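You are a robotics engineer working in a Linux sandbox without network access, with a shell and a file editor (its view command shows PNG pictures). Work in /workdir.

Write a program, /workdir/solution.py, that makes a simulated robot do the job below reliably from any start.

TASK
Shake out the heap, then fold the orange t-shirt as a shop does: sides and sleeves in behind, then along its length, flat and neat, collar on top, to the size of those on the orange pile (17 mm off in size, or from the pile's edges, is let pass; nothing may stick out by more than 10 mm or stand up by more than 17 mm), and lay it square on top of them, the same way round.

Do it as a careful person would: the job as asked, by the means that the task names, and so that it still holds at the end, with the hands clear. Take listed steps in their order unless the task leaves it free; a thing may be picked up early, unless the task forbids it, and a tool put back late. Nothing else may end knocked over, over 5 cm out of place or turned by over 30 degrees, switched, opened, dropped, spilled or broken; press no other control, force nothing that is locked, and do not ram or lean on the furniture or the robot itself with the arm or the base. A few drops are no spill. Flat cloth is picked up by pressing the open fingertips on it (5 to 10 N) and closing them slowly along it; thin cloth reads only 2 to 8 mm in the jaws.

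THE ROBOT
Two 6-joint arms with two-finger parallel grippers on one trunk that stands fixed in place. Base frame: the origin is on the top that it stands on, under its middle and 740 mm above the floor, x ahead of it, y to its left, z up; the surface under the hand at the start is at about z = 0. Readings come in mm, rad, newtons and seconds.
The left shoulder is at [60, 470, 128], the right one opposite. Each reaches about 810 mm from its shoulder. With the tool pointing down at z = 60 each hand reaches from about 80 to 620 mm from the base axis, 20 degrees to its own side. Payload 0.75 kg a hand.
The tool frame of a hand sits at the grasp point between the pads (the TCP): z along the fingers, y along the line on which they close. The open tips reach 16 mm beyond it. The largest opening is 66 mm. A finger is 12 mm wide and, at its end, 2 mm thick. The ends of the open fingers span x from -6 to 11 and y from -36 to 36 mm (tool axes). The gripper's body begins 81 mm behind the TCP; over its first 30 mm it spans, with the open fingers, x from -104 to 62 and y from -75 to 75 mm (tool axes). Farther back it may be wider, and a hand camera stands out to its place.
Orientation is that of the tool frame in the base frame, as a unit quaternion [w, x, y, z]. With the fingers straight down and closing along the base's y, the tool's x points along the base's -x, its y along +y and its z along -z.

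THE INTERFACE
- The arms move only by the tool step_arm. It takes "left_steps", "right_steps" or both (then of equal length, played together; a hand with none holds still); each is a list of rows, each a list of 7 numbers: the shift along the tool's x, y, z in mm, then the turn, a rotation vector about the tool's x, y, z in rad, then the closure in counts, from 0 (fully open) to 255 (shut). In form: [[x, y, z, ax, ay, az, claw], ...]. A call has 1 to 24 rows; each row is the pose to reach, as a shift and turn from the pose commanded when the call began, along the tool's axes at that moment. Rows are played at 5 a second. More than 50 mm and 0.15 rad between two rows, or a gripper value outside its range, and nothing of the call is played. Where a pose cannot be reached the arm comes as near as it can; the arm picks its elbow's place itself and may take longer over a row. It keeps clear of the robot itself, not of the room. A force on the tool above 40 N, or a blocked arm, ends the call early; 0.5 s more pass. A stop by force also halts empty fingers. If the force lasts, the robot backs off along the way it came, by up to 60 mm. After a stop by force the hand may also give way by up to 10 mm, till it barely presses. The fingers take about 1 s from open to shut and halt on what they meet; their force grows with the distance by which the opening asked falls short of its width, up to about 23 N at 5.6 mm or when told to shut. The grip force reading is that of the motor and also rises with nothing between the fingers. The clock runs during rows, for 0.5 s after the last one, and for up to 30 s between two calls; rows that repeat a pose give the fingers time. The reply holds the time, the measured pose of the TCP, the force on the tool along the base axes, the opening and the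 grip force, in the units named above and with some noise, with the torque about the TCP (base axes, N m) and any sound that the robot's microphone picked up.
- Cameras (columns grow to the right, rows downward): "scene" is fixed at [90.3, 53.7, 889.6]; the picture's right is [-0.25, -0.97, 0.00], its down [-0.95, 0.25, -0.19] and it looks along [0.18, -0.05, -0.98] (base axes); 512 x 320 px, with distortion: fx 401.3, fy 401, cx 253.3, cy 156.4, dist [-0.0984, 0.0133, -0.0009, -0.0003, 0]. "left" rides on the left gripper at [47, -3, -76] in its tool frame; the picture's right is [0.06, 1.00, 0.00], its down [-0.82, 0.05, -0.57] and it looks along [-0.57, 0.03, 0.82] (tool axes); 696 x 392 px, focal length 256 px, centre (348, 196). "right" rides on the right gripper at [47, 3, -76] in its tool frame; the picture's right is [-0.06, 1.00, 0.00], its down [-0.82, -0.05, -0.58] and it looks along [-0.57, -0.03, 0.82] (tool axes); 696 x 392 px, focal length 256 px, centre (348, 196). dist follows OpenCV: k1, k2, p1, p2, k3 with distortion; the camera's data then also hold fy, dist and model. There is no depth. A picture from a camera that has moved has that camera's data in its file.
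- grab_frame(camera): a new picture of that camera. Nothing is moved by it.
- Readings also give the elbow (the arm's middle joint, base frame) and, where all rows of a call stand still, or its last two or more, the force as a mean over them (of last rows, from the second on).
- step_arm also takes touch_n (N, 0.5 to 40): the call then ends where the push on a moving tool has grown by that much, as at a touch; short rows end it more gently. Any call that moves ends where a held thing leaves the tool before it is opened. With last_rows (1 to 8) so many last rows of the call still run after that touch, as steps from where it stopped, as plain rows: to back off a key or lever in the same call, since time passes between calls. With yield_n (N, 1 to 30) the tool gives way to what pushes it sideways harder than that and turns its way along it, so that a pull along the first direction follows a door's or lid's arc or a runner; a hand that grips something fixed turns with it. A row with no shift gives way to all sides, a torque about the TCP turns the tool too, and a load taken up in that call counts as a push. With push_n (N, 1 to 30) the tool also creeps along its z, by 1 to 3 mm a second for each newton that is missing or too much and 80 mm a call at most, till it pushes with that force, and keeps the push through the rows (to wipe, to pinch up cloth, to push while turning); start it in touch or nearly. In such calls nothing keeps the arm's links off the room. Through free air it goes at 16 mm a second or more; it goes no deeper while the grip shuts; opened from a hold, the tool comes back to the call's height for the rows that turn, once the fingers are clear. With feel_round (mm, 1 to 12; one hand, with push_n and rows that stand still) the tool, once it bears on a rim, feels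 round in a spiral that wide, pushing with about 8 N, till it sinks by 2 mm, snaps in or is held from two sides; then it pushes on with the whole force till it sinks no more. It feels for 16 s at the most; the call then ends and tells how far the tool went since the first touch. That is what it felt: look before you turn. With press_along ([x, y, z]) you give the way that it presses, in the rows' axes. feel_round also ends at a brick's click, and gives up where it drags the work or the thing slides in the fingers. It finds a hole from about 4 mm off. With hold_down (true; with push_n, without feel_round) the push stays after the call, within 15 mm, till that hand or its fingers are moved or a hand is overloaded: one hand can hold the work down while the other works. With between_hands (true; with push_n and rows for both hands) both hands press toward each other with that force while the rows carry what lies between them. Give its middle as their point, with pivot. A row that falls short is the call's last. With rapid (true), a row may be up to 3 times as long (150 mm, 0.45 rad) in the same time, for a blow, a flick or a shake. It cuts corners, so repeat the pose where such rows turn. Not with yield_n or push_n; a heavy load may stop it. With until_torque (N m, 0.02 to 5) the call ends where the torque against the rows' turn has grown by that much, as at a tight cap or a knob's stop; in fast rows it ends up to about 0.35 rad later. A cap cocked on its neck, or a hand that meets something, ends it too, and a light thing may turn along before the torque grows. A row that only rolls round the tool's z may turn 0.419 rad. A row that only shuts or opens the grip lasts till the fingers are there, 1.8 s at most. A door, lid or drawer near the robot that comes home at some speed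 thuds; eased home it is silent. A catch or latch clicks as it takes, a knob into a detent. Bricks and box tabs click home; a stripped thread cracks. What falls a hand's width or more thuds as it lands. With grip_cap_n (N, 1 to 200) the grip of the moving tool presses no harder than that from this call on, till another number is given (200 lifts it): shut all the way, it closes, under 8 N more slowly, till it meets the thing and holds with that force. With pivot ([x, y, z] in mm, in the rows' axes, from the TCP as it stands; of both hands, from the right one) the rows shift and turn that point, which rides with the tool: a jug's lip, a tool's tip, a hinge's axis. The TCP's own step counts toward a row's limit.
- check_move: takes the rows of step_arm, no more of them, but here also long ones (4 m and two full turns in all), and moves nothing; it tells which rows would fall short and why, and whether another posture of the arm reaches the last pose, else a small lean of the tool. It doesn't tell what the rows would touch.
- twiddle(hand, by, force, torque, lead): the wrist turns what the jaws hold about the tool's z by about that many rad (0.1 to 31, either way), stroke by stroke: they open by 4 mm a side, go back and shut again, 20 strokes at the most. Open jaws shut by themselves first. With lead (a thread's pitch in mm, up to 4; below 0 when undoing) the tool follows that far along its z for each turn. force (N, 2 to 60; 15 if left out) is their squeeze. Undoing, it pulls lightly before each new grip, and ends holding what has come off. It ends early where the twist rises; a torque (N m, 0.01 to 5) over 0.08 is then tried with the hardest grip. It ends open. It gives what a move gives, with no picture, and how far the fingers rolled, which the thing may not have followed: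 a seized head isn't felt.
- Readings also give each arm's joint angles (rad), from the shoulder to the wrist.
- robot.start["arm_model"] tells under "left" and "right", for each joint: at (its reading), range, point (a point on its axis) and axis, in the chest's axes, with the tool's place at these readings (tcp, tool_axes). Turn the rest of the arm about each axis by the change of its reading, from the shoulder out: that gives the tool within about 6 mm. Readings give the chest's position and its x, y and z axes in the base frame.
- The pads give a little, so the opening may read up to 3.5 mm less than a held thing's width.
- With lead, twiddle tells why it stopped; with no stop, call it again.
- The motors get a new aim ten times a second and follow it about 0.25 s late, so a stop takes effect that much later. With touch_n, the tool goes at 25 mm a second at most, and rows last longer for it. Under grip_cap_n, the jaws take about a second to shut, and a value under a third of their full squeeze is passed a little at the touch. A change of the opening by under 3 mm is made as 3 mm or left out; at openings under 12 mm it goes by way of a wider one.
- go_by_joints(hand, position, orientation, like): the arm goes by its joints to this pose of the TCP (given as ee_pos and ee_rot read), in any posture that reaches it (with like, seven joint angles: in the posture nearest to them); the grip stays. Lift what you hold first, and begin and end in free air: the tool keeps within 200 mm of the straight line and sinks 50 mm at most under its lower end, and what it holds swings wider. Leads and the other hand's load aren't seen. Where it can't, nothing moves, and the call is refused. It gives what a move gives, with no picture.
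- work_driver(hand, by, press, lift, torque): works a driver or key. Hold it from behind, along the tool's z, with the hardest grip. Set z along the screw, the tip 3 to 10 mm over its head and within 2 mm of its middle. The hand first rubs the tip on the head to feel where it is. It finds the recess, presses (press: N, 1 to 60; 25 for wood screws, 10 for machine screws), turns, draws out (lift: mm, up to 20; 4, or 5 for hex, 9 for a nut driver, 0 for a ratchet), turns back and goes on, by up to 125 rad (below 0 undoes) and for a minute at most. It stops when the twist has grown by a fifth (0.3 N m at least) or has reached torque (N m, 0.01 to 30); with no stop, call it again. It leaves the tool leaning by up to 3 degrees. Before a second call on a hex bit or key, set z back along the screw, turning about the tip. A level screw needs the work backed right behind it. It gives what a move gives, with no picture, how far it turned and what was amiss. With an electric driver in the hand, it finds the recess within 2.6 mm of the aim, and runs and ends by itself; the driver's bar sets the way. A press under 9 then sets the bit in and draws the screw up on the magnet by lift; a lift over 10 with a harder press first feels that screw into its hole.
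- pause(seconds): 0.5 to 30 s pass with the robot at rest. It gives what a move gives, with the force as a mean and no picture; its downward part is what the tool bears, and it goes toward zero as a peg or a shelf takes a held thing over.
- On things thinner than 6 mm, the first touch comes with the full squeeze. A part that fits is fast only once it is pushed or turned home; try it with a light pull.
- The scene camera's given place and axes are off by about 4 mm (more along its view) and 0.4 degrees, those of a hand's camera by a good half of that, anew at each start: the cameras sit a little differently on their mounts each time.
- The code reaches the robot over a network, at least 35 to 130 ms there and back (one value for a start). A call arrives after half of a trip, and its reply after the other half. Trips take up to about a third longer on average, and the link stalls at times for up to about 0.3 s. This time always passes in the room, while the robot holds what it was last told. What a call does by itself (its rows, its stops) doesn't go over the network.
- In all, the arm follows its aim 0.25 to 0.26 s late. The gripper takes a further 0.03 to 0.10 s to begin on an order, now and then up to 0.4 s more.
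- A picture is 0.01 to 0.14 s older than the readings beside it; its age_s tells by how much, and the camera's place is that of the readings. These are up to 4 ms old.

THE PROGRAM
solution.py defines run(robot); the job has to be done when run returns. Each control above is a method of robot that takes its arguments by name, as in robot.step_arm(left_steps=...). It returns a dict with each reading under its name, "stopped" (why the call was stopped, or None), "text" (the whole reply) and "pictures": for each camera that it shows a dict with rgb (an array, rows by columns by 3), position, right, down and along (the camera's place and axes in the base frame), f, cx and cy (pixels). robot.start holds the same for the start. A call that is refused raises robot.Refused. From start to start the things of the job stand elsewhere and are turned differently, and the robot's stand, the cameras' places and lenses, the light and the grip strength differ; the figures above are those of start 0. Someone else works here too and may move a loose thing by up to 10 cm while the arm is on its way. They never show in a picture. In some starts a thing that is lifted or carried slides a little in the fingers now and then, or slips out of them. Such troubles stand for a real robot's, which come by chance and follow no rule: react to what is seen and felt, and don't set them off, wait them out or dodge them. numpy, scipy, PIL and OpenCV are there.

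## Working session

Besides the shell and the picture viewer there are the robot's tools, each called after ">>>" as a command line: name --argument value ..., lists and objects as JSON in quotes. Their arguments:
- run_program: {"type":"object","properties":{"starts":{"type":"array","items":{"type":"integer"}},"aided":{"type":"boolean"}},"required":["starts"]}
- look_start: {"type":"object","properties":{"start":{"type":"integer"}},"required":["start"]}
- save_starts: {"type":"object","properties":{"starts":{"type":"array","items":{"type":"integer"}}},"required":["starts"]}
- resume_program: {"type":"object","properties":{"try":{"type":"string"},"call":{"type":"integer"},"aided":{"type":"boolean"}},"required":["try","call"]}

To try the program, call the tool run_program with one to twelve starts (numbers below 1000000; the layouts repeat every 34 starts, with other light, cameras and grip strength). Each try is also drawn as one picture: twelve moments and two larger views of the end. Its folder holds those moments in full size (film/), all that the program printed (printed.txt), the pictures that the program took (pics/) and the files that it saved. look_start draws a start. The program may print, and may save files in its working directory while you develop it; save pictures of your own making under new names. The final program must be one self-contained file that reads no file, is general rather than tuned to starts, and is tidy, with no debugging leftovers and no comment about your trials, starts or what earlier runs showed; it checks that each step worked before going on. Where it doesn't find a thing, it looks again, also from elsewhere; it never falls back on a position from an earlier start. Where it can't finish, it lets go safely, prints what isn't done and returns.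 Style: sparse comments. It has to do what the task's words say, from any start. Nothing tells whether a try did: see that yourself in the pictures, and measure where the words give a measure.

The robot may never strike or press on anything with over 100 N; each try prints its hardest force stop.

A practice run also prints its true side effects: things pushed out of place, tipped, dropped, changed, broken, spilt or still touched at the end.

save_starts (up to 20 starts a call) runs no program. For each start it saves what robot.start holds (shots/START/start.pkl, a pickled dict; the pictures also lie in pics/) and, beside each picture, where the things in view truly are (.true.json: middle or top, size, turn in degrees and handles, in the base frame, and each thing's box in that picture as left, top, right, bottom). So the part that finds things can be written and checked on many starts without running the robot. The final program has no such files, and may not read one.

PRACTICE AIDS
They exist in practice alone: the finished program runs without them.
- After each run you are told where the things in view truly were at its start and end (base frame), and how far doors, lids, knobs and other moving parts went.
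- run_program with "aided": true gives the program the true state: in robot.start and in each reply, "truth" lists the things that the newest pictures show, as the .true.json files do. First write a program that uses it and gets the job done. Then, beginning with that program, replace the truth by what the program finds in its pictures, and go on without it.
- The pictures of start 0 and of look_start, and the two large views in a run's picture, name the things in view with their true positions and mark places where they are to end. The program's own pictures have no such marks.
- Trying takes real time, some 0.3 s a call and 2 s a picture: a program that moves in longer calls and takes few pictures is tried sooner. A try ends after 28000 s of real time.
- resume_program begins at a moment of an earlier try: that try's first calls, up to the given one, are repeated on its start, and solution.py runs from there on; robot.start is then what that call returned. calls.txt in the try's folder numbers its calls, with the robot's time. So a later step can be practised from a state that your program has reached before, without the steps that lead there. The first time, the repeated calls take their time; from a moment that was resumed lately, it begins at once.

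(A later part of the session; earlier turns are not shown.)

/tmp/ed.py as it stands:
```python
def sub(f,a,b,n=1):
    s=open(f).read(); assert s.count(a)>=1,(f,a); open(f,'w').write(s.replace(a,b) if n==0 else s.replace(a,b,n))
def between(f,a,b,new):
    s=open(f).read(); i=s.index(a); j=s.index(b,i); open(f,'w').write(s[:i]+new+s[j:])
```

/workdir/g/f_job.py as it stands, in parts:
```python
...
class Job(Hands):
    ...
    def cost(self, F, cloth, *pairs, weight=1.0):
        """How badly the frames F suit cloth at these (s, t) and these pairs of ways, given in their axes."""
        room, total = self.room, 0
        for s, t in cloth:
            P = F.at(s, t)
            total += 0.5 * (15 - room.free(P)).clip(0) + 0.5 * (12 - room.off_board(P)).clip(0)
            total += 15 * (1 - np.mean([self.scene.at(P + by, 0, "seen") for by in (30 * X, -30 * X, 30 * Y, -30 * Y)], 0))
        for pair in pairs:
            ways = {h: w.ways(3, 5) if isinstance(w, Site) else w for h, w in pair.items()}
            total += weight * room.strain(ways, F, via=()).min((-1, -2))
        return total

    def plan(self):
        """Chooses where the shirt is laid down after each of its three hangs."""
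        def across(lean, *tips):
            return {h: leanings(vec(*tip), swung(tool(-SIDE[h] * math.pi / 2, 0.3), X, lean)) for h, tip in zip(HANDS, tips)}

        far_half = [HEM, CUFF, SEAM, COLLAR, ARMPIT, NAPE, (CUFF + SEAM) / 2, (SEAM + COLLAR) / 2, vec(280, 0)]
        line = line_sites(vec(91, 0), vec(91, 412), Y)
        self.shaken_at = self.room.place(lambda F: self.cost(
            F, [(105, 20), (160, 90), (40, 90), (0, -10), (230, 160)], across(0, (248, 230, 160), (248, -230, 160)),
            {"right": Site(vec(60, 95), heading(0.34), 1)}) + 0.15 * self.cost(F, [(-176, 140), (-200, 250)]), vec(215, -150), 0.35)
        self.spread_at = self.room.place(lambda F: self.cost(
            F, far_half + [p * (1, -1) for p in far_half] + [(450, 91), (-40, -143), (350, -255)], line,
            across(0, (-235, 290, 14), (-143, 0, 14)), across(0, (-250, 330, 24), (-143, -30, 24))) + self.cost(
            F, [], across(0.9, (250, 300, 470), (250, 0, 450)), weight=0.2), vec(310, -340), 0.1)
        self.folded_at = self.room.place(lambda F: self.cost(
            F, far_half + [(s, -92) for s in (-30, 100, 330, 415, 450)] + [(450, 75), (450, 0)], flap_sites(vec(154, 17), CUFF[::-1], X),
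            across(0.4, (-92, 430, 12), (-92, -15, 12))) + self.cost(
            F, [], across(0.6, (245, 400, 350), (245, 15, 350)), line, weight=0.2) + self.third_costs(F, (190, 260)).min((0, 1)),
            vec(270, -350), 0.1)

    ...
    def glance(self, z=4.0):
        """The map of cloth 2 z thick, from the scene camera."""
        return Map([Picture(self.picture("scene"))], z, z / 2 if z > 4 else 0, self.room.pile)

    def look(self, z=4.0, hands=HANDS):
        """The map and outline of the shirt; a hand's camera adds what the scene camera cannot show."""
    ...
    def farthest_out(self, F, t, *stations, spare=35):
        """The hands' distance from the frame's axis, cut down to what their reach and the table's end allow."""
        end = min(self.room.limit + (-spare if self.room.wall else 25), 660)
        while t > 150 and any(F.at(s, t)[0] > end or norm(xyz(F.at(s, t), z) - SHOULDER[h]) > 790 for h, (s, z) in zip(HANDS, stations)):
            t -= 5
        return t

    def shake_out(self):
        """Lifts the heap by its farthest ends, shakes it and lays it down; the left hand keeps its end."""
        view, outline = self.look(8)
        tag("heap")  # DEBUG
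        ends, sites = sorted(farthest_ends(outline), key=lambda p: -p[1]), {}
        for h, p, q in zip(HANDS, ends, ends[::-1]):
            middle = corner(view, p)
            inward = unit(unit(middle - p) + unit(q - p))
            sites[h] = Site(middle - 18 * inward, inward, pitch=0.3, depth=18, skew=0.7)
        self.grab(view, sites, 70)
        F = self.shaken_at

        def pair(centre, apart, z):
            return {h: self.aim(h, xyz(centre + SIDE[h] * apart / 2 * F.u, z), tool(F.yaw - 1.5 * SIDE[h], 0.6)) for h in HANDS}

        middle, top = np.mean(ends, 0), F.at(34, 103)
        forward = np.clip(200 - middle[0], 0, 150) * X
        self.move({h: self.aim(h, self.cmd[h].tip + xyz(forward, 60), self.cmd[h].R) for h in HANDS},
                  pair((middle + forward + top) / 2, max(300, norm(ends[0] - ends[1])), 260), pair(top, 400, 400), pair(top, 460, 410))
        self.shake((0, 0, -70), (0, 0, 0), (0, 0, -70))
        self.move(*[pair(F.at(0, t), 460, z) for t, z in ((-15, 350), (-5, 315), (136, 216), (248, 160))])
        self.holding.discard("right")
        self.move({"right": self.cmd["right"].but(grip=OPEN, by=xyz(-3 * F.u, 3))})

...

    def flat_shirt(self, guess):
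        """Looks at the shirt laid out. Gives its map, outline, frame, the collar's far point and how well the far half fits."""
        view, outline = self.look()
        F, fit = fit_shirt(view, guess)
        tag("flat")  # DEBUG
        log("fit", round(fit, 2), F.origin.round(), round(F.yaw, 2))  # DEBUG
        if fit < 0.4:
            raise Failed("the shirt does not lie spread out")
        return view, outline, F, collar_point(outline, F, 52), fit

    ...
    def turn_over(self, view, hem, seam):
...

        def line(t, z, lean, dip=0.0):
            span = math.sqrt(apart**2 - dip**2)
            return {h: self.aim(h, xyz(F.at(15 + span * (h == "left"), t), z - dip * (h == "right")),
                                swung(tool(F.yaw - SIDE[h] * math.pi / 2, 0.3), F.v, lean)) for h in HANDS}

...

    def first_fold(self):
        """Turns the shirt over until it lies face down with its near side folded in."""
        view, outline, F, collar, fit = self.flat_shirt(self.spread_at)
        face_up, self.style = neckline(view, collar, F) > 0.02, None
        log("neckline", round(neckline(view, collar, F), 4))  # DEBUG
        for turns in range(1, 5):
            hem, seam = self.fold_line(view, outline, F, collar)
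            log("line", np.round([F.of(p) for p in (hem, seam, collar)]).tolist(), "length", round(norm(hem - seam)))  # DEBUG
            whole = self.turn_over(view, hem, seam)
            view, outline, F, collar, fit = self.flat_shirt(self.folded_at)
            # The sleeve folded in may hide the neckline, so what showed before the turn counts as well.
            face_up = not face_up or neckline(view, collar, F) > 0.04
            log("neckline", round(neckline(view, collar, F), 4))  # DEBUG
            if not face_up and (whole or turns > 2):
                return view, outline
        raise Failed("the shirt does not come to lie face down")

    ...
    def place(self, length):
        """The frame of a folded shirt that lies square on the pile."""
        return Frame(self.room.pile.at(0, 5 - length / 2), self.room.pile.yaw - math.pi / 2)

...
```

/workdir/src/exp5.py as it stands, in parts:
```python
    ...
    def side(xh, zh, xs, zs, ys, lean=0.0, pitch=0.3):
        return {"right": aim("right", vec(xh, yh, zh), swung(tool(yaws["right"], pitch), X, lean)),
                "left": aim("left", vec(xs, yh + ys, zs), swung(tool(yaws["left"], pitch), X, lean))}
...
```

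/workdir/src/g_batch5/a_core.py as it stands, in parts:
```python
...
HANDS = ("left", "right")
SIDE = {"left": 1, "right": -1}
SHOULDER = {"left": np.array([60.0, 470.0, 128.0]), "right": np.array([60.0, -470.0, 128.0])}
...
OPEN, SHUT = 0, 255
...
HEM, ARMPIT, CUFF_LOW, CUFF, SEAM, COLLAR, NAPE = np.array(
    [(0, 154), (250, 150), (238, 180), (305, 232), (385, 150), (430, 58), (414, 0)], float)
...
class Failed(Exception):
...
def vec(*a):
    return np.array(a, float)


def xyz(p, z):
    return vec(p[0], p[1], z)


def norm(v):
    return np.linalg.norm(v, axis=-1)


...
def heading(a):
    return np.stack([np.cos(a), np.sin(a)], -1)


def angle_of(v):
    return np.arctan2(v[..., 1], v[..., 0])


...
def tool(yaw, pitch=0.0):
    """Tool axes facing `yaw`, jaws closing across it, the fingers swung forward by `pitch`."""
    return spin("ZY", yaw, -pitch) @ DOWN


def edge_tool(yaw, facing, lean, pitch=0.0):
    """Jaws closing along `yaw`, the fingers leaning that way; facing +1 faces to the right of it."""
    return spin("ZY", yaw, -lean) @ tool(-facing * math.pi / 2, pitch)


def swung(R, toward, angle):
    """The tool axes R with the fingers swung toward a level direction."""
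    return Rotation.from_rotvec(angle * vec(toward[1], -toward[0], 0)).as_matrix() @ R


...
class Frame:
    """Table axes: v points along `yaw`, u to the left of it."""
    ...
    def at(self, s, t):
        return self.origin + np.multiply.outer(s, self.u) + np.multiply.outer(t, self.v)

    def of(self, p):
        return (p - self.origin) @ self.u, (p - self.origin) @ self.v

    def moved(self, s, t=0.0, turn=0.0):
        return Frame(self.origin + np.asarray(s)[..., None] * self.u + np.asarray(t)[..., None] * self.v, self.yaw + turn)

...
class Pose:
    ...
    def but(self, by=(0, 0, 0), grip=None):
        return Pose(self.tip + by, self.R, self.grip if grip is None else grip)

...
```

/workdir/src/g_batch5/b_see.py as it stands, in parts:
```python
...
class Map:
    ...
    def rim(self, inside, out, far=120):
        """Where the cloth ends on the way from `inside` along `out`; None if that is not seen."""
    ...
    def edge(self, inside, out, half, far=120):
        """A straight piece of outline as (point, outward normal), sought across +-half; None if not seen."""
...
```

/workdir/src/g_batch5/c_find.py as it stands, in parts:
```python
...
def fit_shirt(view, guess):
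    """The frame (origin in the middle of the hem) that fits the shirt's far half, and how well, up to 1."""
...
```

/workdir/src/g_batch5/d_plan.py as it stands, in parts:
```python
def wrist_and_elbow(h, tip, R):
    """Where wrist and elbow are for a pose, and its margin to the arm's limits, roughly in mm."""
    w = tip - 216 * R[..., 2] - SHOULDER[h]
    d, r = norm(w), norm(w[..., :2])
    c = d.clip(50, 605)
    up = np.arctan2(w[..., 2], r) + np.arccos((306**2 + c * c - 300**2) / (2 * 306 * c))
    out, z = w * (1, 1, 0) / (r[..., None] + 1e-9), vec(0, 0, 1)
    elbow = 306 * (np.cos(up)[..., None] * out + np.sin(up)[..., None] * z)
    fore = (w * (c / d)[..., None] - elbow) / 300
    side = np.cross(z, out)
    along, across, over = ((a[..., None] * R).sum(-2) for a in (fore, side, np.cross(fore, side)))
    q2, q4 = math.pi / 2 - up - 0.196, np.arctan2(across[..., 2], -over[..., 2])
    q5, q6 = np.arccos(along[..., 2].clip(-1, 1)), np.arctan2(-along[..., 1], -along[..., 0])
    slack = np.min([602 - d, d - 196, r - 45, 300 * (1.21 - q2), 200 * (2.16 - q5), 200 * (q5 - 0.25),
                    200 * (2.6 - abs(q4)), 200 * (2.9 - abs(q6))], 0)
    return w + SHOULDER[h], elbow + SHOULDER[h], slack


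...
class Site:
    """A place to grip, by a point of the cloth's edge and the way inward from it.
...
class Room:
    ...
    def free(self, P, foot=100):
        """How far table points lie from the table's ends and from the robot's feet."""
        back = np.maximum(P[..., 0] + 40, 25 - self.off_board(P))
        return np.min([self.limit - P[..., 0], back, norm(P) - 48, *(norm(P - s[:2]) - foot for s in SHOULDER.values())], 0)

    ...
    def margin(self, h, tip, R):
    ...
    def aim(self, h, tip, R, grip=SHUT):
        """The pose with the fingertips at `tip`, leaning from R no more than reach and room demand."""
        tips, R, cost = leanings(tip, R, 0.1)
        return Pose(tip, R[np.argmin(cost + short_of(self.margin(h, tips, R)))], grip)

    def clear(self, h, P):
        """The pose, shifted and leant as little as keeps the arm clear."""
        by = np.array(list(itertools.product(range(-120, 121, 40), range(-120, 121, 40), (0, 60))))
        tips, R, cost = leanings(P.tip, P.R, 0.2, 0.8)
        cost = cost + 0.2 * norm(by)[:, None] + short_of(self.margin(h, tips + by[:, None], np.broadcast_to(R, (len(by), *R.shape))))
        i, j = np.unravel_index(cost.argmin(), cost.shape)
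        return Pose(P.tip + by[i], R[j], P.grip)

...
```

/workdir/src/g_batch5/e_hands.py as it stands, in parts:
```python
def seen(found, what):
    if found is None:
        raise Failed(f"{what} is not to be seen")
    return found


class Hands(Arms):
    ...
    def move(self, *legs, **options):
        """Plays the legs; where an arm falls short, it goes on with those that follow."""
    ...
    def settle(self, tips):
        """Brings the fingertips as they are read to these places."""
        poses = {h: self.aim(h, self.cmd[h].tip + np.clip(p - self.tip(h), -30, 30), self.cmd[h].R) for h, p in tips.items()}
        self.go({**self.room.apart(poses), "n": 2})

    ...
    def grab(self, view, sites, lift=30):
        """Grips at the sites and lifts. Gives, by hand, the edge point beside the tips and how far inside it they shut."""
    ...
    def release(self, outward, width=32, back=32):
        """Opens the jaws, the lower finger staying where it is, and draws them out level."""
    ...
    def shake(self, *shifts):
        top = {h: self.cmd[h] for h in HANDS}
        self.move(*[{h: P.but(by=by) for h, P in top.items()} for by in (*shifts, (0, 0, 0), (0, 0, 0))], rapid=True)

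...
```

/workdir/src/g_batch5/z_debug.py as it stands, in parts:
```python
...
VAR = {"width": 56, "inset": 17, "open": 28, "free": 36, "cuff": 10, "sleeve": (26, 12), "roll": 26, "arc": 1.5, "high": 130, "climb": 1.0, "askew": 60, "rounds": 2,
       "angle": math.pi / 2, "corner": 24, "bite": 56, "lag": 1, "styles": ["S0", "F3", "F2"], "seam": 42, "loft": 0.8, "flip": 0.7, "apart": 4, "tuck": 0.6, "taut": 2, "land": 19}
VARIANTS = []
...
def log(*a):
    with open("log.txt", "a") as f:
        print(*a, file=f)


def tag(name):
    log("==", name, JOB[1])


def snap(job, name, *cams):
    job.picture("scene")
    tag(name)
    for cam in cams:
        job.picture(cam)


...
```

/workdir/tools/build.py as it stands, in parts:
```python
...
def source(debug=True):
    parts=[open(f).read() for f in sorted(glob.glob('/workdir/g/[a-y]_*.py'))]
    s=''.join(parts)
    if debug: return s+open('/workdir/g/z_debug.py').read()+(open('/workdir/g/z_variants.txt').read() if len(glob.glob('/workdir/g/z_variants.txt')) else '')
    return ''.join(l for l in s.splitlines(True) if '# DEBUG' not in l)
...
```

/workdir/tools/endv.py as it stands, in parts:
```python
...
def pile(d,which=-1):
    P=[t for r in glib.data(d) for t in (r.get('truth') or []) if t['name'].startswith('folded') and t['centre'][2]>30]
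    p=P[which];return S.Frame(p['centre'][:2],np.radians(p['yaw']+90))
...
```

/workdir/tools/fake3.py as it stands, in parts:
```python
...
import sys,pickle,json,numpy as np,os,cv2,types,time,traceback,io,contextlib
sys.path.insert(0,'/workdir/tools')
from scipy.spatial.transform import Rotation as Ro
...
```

View /workdir/view/a.png

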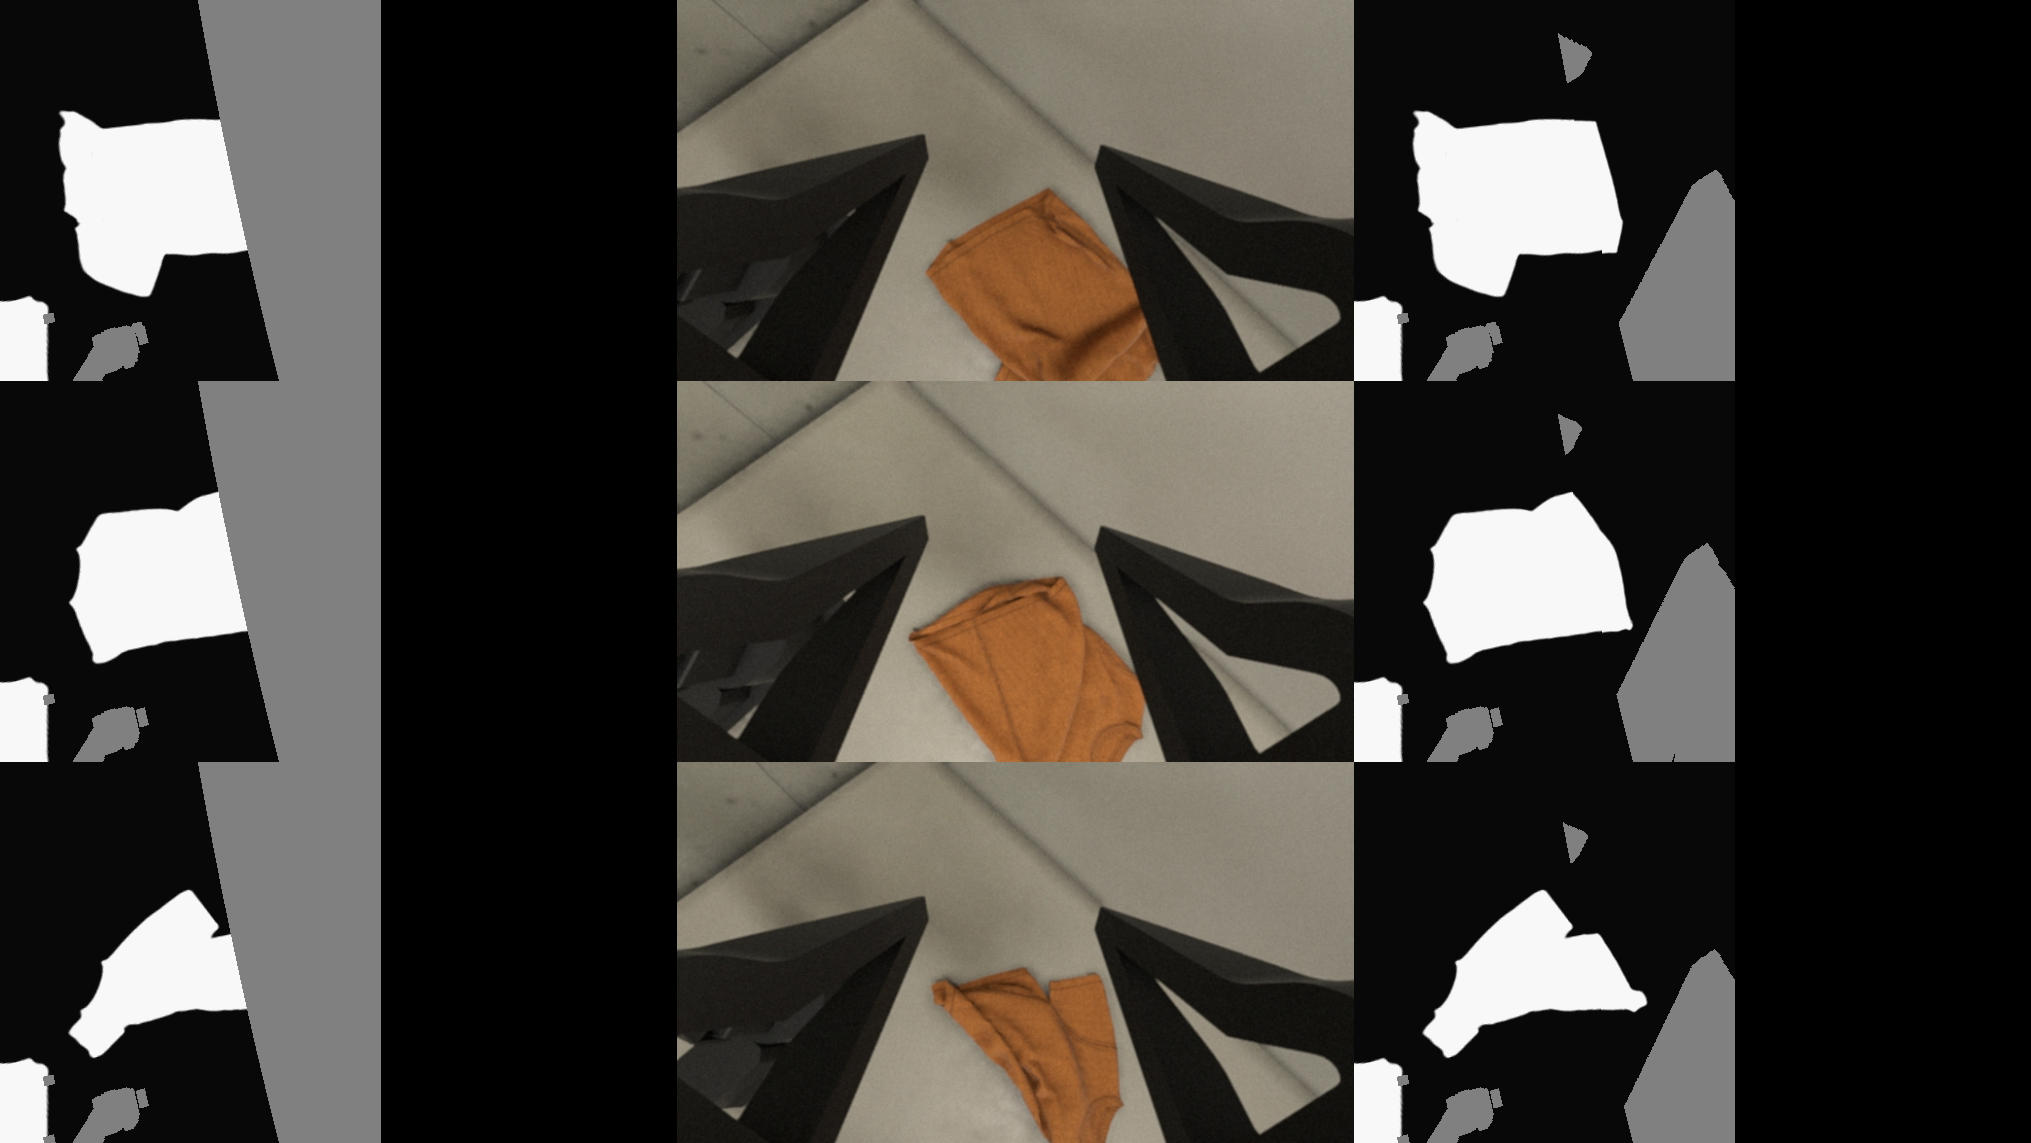

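```bash
cd /workdir && cat tools/ed.py tools/build.py tools/variants.py | head -60; cat > /tmp/e1.py <<'E'
import sys; sys.path.insert(0,'/workdir/tools')
from ed import sub,between
sub('g/d_plan.py','''                    200 * (2.6 - abs(q4)), 200 * (2.9 - abs(q6))], 0)
    return w + SHOULDER[h], elbow + SHOULDER[h], slack''','''                    200 * (2.6 - abs(q4)), 200 * (2.9 - abs(q6)), elbow[..., 0] + 125, 125 - SIDE[h] * elbow[..., 1]], 0)
    return w + SHOULDER[h], elbow + SHOULDER[h], slack''')
sub('g/f_job.py','total += 15 * (1 - np.mean(','total += 6 * (1 - np.mean(')
between('g/f_job.py','        self.shaken_at = self.room.place(','        self.folded_at = self.room.place(','''        hem = heading(0.34)
        self.shaken_at = self.room.place(lambda F: self.cost(
            F, [(105, 20), (160, 90), (40, 90), (0, -10), (230, 160), (-176, 140)], across(0, (248, 230, 160), (248, -230, 160)),
            {"left": Site(vec(45, 90), hem, 1), "right": Site(vec(135, -165), hem, 1)}) + 0.15 * self.cost(F, [(-200, 250), (200, 250)]), vec(215, -150), 0.3)
        self.spread_at = self.room.place(lambda F: self.cost(
            F, far_half + [SEAM * (1, -1), COLLAR * (1, -1), (450, 91), (-30, 140), (60, -130)], line,
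            {"right": Site(vec(136, 0), Y, 1)}) + self.cost(F, [], {"left": Site(vec(-120, 80), Y, 1)}, weight=0.3), vec(270, -340), -0.1)
''')
between('g/f_job.py','        self.holding.discard("right")','    def flat_shirt(','''        self.holding.clear()
        self.move({h: self.cmd[h].but(grip=OPEN, by=xyz(3 * SIDE[h] * F.u, 3)) for h in HANDS})

    def take_hem(self):
        """Takes the two corners of the hem, which has come to lie on the near side."""
        view, outline = self.look()
        tag("dropped")  # DEBUG
        hem, out = seen(view.edge(outline.mean(0), -self.shaken_at.v, 70, 260), "the hem")
        F, sites = Frame(hem, angle_of(-out)), {}
        s, t = F.of(outline)
        for h in HANDS:
            tip = outline[np.argmax(np.where(t < 45, SIDE[h] * s - 1.2 * t, -1e9))]
            sites[h] = Site(seen(view.rim(tip - 22 * SIDE[h] * F.u + 30 * F.v, out, 70), "a corner of the hem"), F.v, 1)
        log("hem", [s.edge.round().tolist() for s in sites.values()], round(norm(sites["left"].edge - sites["right"].edge)))  # DEBUG
        self.grab(view, sites, 40)

    def spread(self):
        """Shakes the shirt, held by its hem, and lays it out with the collar toward the pile."""
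        F, span = self.spread_at, (self.tip("right") - self.tip("left"))[:2]
        apart, end = min(norm(span) + 4, 268), self.room.limit - (45 if self.room.wall else -20)

        def hang(far, z, yaw, lean=0.3):
            # Where the left hand cannot follow, the hem turns round the right one.
            far = np.minimum(far, (end, 999))
            for yaw in yaw - np.arange(0, 1.2, 0.05):
                near = far - apart * heading(yaw)
                if norm(xyz(near, z) - SHOULDER["left"]) < 765 and self.room.free(near) > 20:
                    break
            return {h: self.aim(h, xyz(p, z), edge_tool(yaw + math.pi / 2, 1, lean, 0.3)) for h, p in zip(HANDS, (near, far))}

        start = max(s for s in range(300, 521, 10) if s == 300 or norm(xyz(np.minimum(F.at(s, 136), (end, 999)), 455) - SHOULDER["right"]) < 775)
        top = F.at(start - 130, 136)
        self.move(hang((self.tip("right")[:2] + top) / 2, 260, (angle_of(span) + F.yaw - 0.2) / 2), hang(top, 505, F.yaw - 0.2, 0.5))
        self.shake(*[xyz(k * 45 * F.u, -10) for k in (-1, 1, -1, 1)], *[(0, 0, z) for z in (0, -80, 0, -80)])
        self.move(hang(F.at(start, 136), 465, F.yaw, 0.5),
                  *[hang(F.at(start * (1 - k**0.85), 136), 450 - 436 * k, F.yaw, 0.5 - 0.3 * k) for k in np.linspace(0.1, 1, 7)])
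        log("start", start)  # DEBUG
        snap(self, "lay")  # DEBUG
        self.release({"left": -F.v, "right": -F.u}, 26)

''')
between('g/f_job.py','        def line(t, z, lean, dip=0.0):','    def first_fold(','''        def line(t, z, lean, dip=0.0, s=0.0, twist=0.0, more=0.0, roll=0.0):
            span = math.sqrt((apart + more) ** 2 - dip**2 - twist**2)
            return {h: self.aim(h, xyz(F.at(15 + s + span * (h == "left"), t - twist * (h == "left")), z - dip * (h == "right")),
                                swung(tool(F.yaw - SIDE[h] * math.pi / 2 + roll * (h == "left"), 0.3), F.v, lean)) for h in HANDS}

        extra = max(e for e in range(0, 101, 10) if not e or min(
            self.room.margin(h, P.tip, P.R) for h, P in line(-92 - e, 14, 0.4).items()) > 5 and self.room.free(F.at(np.arange(0, 450, 20), -92 - e)).min() > 8)

        def lay(style, z0=365, power=0.85, n=13, extra=extra, slide=0, dip=0.0, twist=0, more=0, roll=0.0, lean=0.5, knots=None, wait=2):
            far = self.farthest_out(F, 320, (400 + slide, 340), (slide, 340))
            k = np.linspace(0, 1, n + 1)
            gone, z = (k**power, z0 + (26 - z0) * k) if knots is None else np.array(knots).T
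            legs = [line(far + (-77 - extra - far) * g, h, lean, dip * (h - 26), slide * (1 - g), twist * math.sin(math.pi * g), more, roll) for g, h in zip(gone, z)]
            self.move(line(far - 150, 385, 0.3, s=slide / 2, more=more), line(far, 385, lean, dip * 340, slide, more=more, roll=roll))
            self.move(*legs[:1] * wait, *legs[1:], rapid=True)
            self.settle({h: xyz(self.cmd[h].tip[:2] - 15 * F.v, 9) for h in HANDS})
            view = self.glance()
            tag("lay" + style)  # DEBUG
            G = Frame(self.tip("right")[:2], angle_of(self.tip("left") - self.tip("right")) - math.pi / 2)
            outs = [view.rim(G.at(s, 120), G.v, 260) for s in (30, 110, 190, 270, 290, 360)]
            outs = [round(G.of(p)[1]) if p is not None else 0 for p in outs]
            fit = fit_shirt(view, F.moved(0, -extra))[1]
            log("LAY", style, "far", far, "extra", extra, outs, "fit", round(fit, 2))  # DEBUG
            return fit + (outs[0] + max(outs[3:5])) / 500

        styles = {"A": dict(z0=335, n=12, extra=0), "B": {},
                  "C": dict(knots=[(0, 350), (.1, 337), (.2, 322), (.29, 303), (.38, 280), (.47, 250), (.55, 215), (.64, 178), (.73, 140), (.82, 102), (.91, 64), (1, 26)]),
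                  "D": dict(knots=[(0, 345), (.22, 315), (.52, 225), (.8, 115), (1, 26)]),
                  "E": dict(slide=120), "F": dict(slide=-90), "G": dict(dip=0.25), "H": dict(dip=-0.1, z0=350), "I": dict(more=10), "J": dict(more=-25),
                  "K": dict(twist=70), "L": dict(roll=0.6), "M": dict(roll=-0.6)}
        self.move(line(100, 385, 0.1))
        self.shake((0, 0, -70), (0, 0, 0), (0, 0, -70))
        tried = {style: lay(style, **styles[style]) for style in VAR["styles"]}
        self.style = max(tried, key=tried.get)
        lay(self.style, **styles[self.style])
        self.release({h: SIDE[h] * F.u for h in HANDS}, 34)
        log("apart", round(apart))  # DEBUG
        return apart > 340

''')
sub('g/f_job.py','''            if not face_up and (whole or turns > 2):''','''            if turns == 2:  # DEBUG
                raise Failed("experiment")  # DEBUG
            if False:''')
sub('g/z_debug.py','"styles": ["S0", "F3", "F2"]','"styles": "BACDEFGHIJKLM"')
E
python3 /tmp/e1.py; : > g/z_variants.txt; python3 tools/build.py; OMP_NUM_THREADS=1 python3 tools/fake3.py 0 1 4 7 8 12 22 25 | sed 's/\[ *[0-9. -]*\] [-0-9.]* c[0-9]* //g' | cut -c1-200 | head -90
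```

```text
def sub(f,a,b,n=1):
    s=open(f).read(); assert s.count(a)>=1,(f,a); open(f,'w').write(s.replace(a,b) if n==0 else s.replace(a,b,n))
def between(f,a,b,new):
    s=open(f).read(); i=s.index(a); j=s.index(b,i); open(f,'w').write(s[:i]+new+s[j:])
import glob,sys,re
def source(debug=True):
    parts=[open(f).read() for f in sorted(glob.glob('/workdir/g/[a-y]_*.py'))]
    s=''.join(parts)
    if debug: return s+open('/workdir/g/z_debug.py').read()+(open('/workdir/g/z_variants.txt').read() if len(glob.glob('/workdir/g/z_variants.txt')) else '')
    return ''.join(l for l in s.splitlines(True) if '# DEBUG' not in l)
if __name__=='__main__':
    open('/workdir/solution.py','w').write(source('final' not in sys.argv))
import sys,pickle,numpy as np
# variants.py "{start:{...},...}"
V=eval(sys.argv[1]);ids={}
for k,n in enumerate(V):
    ids[int(np.asarray(pickle.load(open(f'/workdir/shots/{n}/start.pkl','rb'))['pictures']['scene']['position']).dot([7,13,29]))]=k
assert len(ids)==len(V)
open('/workdir/g/z_variants.txt','w').write(f'VARIANTS = {list(V.values())}\nIDS = {ids}\n')
0 t=350 cpu=19.0 lim 646 pile [  99. -257.] [] strains [6, 0, 0, 0, 0]
Trouble: experiment.
Not done: the shirt does not lie neatly folded on the pile.
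1 t=346 cpu=18.6 lim 562 pile [345. 298.] [] strains [5, 0, 0, 0, 0]
Trouble: experiment.
Not done: the shirt does not lie neatly folded on the pile.
4 t=342 cpu=21.1 lim 550 pile [  -7. -217.] [] strains [4, 0, 0, 0, 0]
Trouble: experiment.
Not done: the shirt does not lie neatly folded on the pile.
7 t=349 cpu=19.9 lim 504 pile [315. 154.] [] strains [7, 14, 6, 10, 0]
Trouble: experiment.
Not done: the shirt does not lie neatly folded on the pile.
8 t=339 cpu=20.6 lim 548 pile [ -40. -235.] [] strains [2, 0, 0, 0, 0]
Trouble: experiment.
Not done: the shirt does not lie neatly folded on the pile.
12 t=349 cpu=20.4 lim 556 pile [321. 254.] [] strains [6, 0, 0, 7, 0]
Trouble: experiment.
Not done: the shirt does not lie neatly folded on the pile.
22 t=350 cpu=20.8 lim 554 pile [331. 136.] [] strains [7, 1, 5, 0, 0]
      dropped: right -23 row 6 [[471.0, 181.0, 465.0]]
Trouble: experiment.
Not done: the shirt does not lie neatly folded on the pile.
25 t=347 cpu=20.5 lim 532 pile [ -85. -200.] ['    hidden [196. 205.]'] strains [2, 0, 0, 6, 0, 0]
Trouble: experiment.
Not done: the shirt does not lie neatly folded on the pile.
```

```bash
cd /workdir && grep -h "place\|^start\|LAY B" /tmp/fk/{0,1,4,7,8,12,22,25}/log.txt | cut -c1-60 | paste - - - - - - - - 2>/dev/null| head -20; for n in 0 1 4 7 8 12 22 25; do grep -h "place\|^start\|LAY B" /tmp/fk/$n/log.txt | head -5| cut -c1-44 | tr '\n' ' '; echo; done
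```

```text
    place [ 215. -150.] 0.3 cost 0	    place [ 334. -258.] -0.17 cost 20	    place [ 320. -318.] 0.23 cost 50	start 340	LAY B far 295 extra 90 [0, 0, 0, 0, 0, 0] fit 0.37	LAY B far 295 extra 90 [337, 334, 334, 0, 0, 343] fit 0.98	    place [ 215. -150.] 0.3 cost 0	    place [ 206. -258.] -0.43 cost 28
    place [ 270. -318.] 0.1 cost 51	start 420	LAY B far 315 extra 80 [0, 326, 0, 0, 0, 0] fit 0.98	LAY B far 315 extra 80 [327, 326, 324, 0, 0, 336] fit 0.98	    place [ 115. -150.] 0.3 cost 8	    place [ 270. -190.] -0.1 cost 16	    place [ 270. -332.] 0.1 cost 68	start 320
LAY B far 240 extra 80 [0, 0, 356, 371, 0, 0] fit 0.98	LAY B far 240 extra 80 [0, 0, 356, 371, 0, 0] fit 0.98	LAY B far 240 extra 80 [327, 325, 324, 0, 0, 334] fit 0.98	    place [ 183. -250.] 0.3 cost 13	    place [ 156. -372.] -0.43 cost 98	    place [ 320. -450.] 0.23 cost 74	start 520	LAY B far 210 extra 50 [142, 204, 264, 362, 359, 331] fit 0.
LAY B far 210 extra 50 [142, 204, 264, 362, 359, 331] fit 0.	LAY B far 210 extra 50 [297, 296, 294, 360, 372, 302] fit 0.	    place [ 115. -150.] 0.3 cost 8	    place [ 252. -172.] -0.1 cost 16	    place [ 288. -318.] 0.24 cost 61	start 320	LAY B far 225 extra 50 [0, 0, 323, 351, 356, 0] fit 0.98	LAY B far 225 extra 50 [0, 0, 323, 351, 355, 0] fit 0.98
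LAY B far 225 extra 50 [298, 296, 295, 359, 0, 304] fit 0.98	LAY B far 225 extra 50 [298, 296, 294, 359, 0, 304] fit 0.98	    place [ 215. -150.] 0.3 cost 0	    place [ 188. -290.] -0.5 cost 37	    place [ 302. -332.] 0.17 cost 54	start 460	LAY B far 280 extra 90 [259, 320, 0, 0, 0, 360] fit 0.98	LAY B far 280 extra 90 [336, 335, 333, 0, 0, 342] fit 0.98
    place [ 183. -250.] 0.3 cost 14	    place [ 306. -104.] -0.1 cost 83	    place [ 334. -450.] 0.23 cost 75	start 300	LAY B far 250 extra 60 [0, 0, 0, 0, 0, 0] fit 0.3	LAY B far 250 extra 60 [0, 0, 0, 0, 0, 0] fit 0.3	LAY B far 250 extra 60 [307, 305, 305, 371, 0, 313] fit 0.98	LAY B far 250 extra 60 [307, 305, 305, 371, 0, 313] fit 0.98
    place [  97. -150.] 0.3 cost 9	    place [ 188. -208.] -0.37 cost 29	    place [ 270. -300.] 0.24 cost 59	start 390	LAY B far 230 extra 40 [0, 272, 327, 0, 0, 0] fit 0.98	LAY B far 230 extra 40 [286, 286, 283, 350, 364, 293] fit 0.	LAY B far 230 extra 40 [286, 286, 283, 350, 364, 293] fit 0.	
    place [ 215. -150.] 0.3 cost 0     place [ 334. -258.] -0.17 cost 20     place [ 320. -318.] 0.23 cost 50 start 340 LAY B far 295 extra 90 [0, 0, 0, 0, 0, 0] fi 
    place [ 215. -150.] 0.3 cost 0     place [ 206. -258.] -0.43 cost 28     place [ 270. -318.] 0.1 cost 51 start 420 LAY B far 315 extra 80 [0, 326, 0, 0, 0, 0]  
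    place [ 115. -150.] 0.3 cost 8     place [ 270. -190.] -0.1 cost 16     place [ 270. -332.] 0.1 cost 68 start 320 LAY B far 240 extra 80 [0, 0, 356, 371, 0, 0 
    place [ 183. -250.] 0.3 cost 13     place [ 156. -372.] -0.43 cost 98     place [ 320. -450.] 0.23 cost 74 start 520 LAY B far 210 extra 50 [142, 204, 264, 362,  
    place [ 115. -150.] 0.3 cost 8     place [ 252. -172.] -0.1 cost 16     place [ 288. -318.] 0.24 cost 61 start 320 LAY B far 225 extra 50 [0, 0, 323, 351, 356, 
    place [ 215. -150.] 0.3 cost 0     place [ 188. -290.] -0.5 cost 37     place [ 302. -332.] 0.17 cost 54 start 460 LAY B far 280 extra 90 [259, 320, 0, 0, 0, 3 
    place [ 183. -250.] 0.3 cost 14     place [ 306. -104.] -0.1 cost 83     place [ 334. -450.] 0.23 cost 75 start 300 LAY B far 250 extra 60 [0, 0, 0, 0, 0, 0] fi 
    place [  97. -150.] 0.3 cost 9     place [ 188. -208.] -0.37 cost 29     place [ 270. -300.] 0.24 cost 59 start 390 LAY B far 230 extra 40 [0, 272, 327, 0, 0, 0 
```

View /workdir/view/a.png

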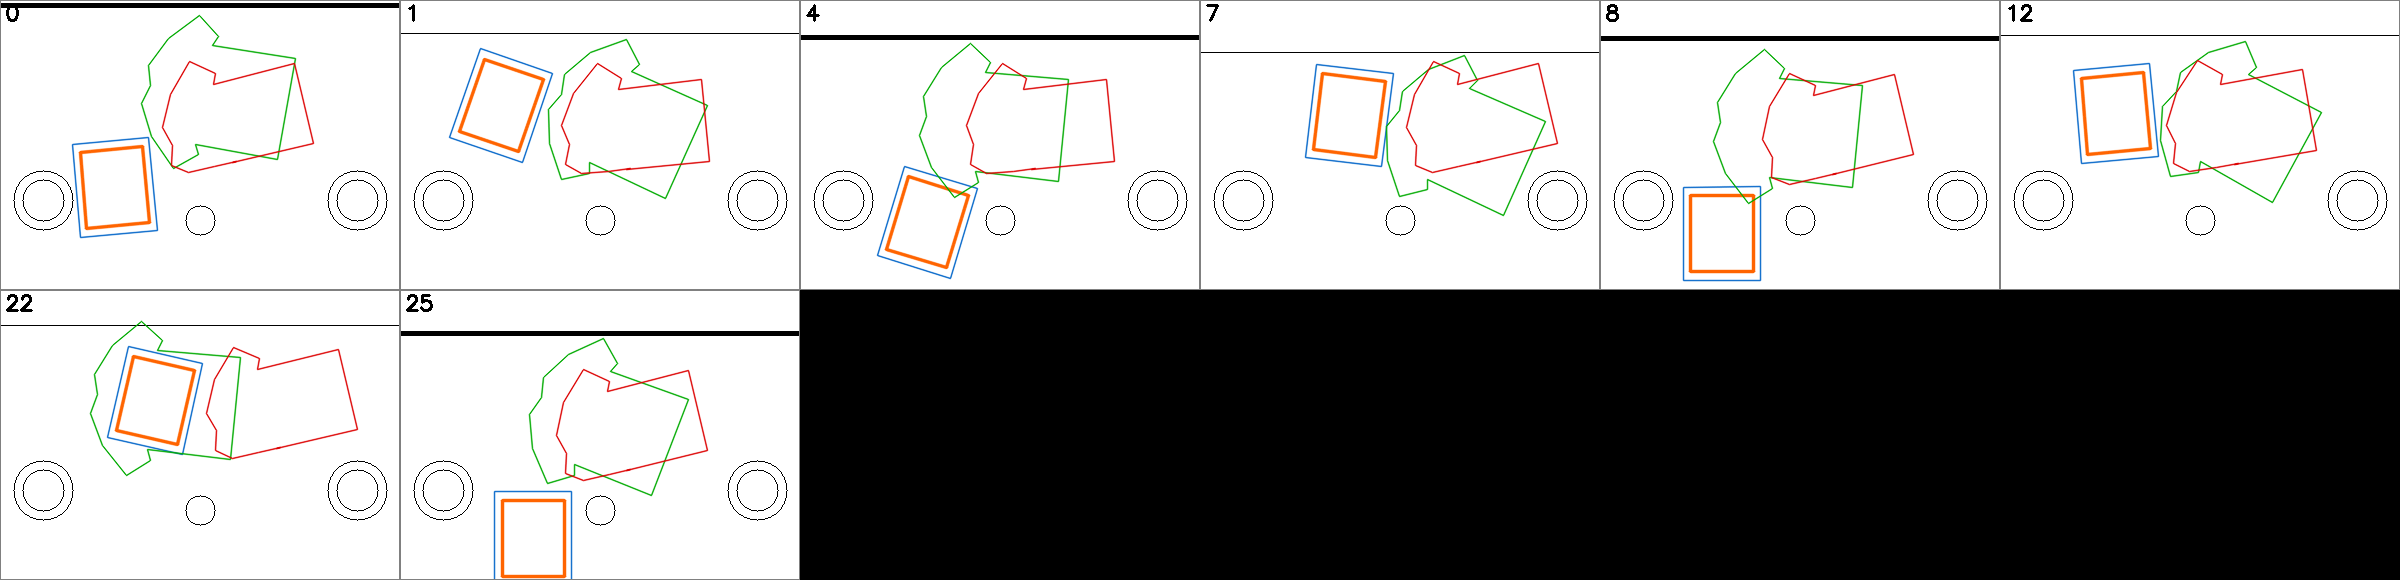

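```bash
cd /workdir && cat > /tmp/e2.py <<'E'
import sys; sys.path.insert(0,'/workdir/tools')
from ed import sub,between
sub('g/f_job.py','''            {"right": Site(vec(136, 0), Y, 1)}) + self.cost(F, [], {"left": Site(vec(-120, 80), Y, 1)}, weight=0.3), vec(270, -340), -0.1)''',
'''            {"right": Site(vec(136, 0), Y, 1)}) + 0.1 * (norm(F.at(0, -136) - SHOULDER["left"][:2]) - 750).clip(0)
            + 0.4 * (norm(F.at(480, 136) - SHOULDER["right"][:2]) - 700).clip(0), vec(270, -340), -0.1)''')
E
python3 /tmp/e2.py; python3 tools/build.py; sed -i 's/"styles": "BACDEFGHIJKLM"/"styles": "BE"/' g/z_debug.py; OMP_NUM_THREADS=1 python3 tools/fake3.py 0 1 4 7 8 12 22 25 | sed 's/\[ *[0-9. -]*\] [-0-9.]* c[0-9]* //g' | cut -c1-200 | grep -v "^Trouble: exp\|^Not done"; for n in 0 1 4 7 8 12 22 25; do grep -h "place\|^start" /tmp/fk/$n/log.txt | head -5| cut -c1-44 | tr '\n' ' '; grep -B1 "^start" /tmp/fk/$n/log.txt | head -1 | cut -c1-130; done; sed -i 's/"styles": "BE"/"styles": "BACDEFGHIJKLM"/' g/z_debug.py; python3 tools/build.py
```

```text
0 t=166 cpu=10.3 lim 646 pile [  99. -257.] [] strains [6, 0, 0, 0, 0]
1 t=163 cpu=10.0 lim 562 pile [345. 298.] [] strains [5, 0, 0, 0, 0]
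4 t=165 cpu=10.8 lim 550 pile [  -7. -217.] [] strains [4, 0, 0, 0, 0]
7 t=172 cpu=10.6 lim 504 pile [315. 154.] [] strains [7, 14, 6, 0, 0]
8 t=164 cpu=10.4 lim 548 pile [ -40. -235.] [] strains [2, 0, 0, 0, 0]
12 t=164 cpu=10.6 lim 556 pile [321. 254.] [] strains [6, 0, 0, 0, 0]
22 t=170 cpu=10.4 lim 554 pile [331. 136.] [] strains [7, 1, 5, 0, 0]
      dropped: left -17 row 0 [[97.0, -17.0, 495.0]]
25 t=167 cpu=10.1 lim 532 pile [ -85. -200.] [] strains [2, 0, 0, 0, 0]
    place [ 215. -150.] 0.3 cost 0     place [ 238. -340.] -0.1 cost 10     place [ 320. -318.] 0.23 cost 50 start 480 [t=57.7 r=7] 4r  | l [127,-277,14] e[0,0,3] op 3.0 F[0,0,4] | r [373,-354,14] e[0,0,3] op 3.0 F[0,0,4]
    place [ 215. -150.] 0.3 cost 0     place [ 238. -340.] -0.1 cost 10     place [ 270. -318.] 0.1 cost 51 start 480 [t=54.9 r=7] 4r  | l [127,-277,14] e[0,0,3] op 3.0 F[0,0,4] | r [373,-354,14] e[0,0,3] op 3.0 F[0,0,4]
    place [ 115. -150.] 0.3 cost 8     place [ 238. -340.] -0.1 cost 10     place [ 270. -332.] 0.1 cost 68 start 480 [t=57.5 r=7] 4r  | l [130,-278,14] e[0,0,3] op 3.0 F[0,0,4] | r [373,-354,14] e[0,0,3] op 3.0 F[0,0,4]
    place [ 183. -250.] 0.3 cost 13     place [ 202. -422.] -0.1 cost 24     place [ 320. -450.] 0.23 cost 74 start 520 [t=62.5 r=7] 2r  | l [135,-282,14] e[0,0,3] op 3.0 F[0,0,4] | r [337,-436,14] e[0,0,3] op 3.0 F[0,0,4]
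    place [ 115. -150.] 0.3 cost 8     place [ 238. -340.] -0.1 cost 10     place [ 288. -318.] 0.24 cost 61 start 480 [t=57.7 r=6] 4r  | l [127,-278,14] e[0,0,3] op 3.0 F[0,0,4] | r [373,-354,14] e[0,0,3] op 3.0 F[0,0,4]
    place [ 215. -150.] 0.3 cost 0     place [ 238. -340.] -0.1 cost 10     place [ 302. -332.] 0.17 cost 54 start 480 [t=55.9 r=7] 4r  | l [126,-277,14] e[0,0,3] op 3.0 F[0,0,4] | r [373,-354,14] e[0,0,3] op 3.0 F[0,0,4]
    place [ 183. -250.] 0.3 cost 14     place [ 170. -422.] -0.1 cost 28     place [ 334. -450.] 0.23 cost 75 start 520 [t=60.5 r=6] 2r  | l [103,-282,14] e[0,0,3] op 3.0 F[0,0,4] | r [305,-436,14] e[0,0,3] op 3.0 F[0,0,4]
    place [  97. -150.] 0.3 cost 9     place [ 238. -340.] -0.1 cost 10     place [ 270. -300.] 0.24 cost 59 start 480 [t=60.3 r=6] 4r  | l [127,-278,14] e[0,0,3] op 3.0 F[0,0,4] | r [373,-354,14] e[0,0,3] op 3.0 F[0,0,4]
```

View /workdir/view/a.png

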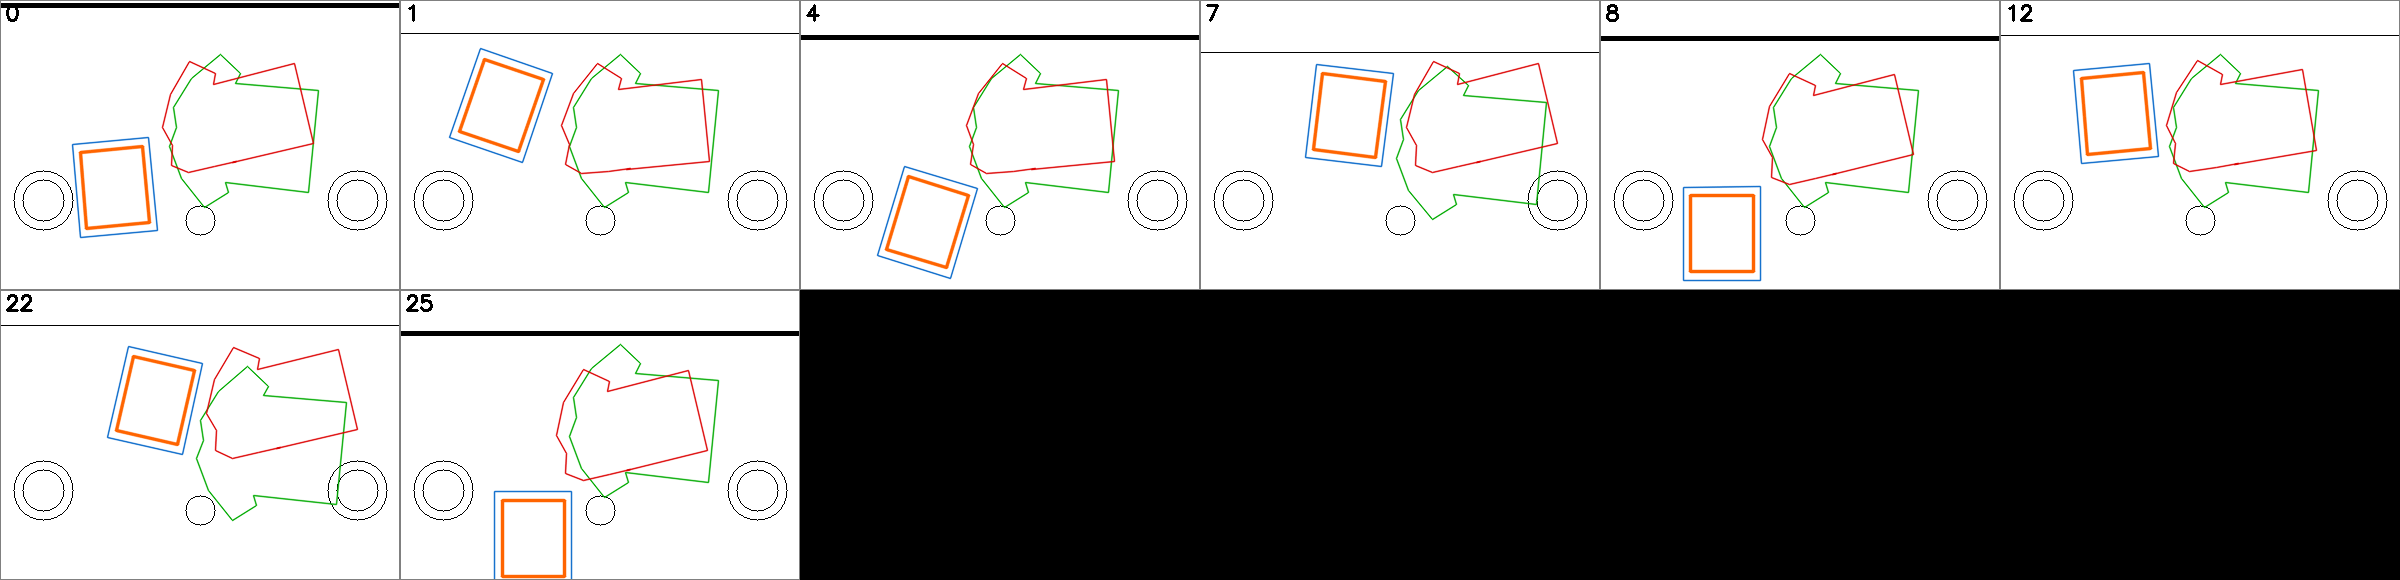

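```bash
cd /workdir && sed -i 's/(450, 91), (-30, 140), (60, -130)\], line/(450, 91), (-30, 140), (60, -130), (330, -215), (420, -200)], line/' g/f_job.py && python3 tools/build.py
```

```text
(no output)
```

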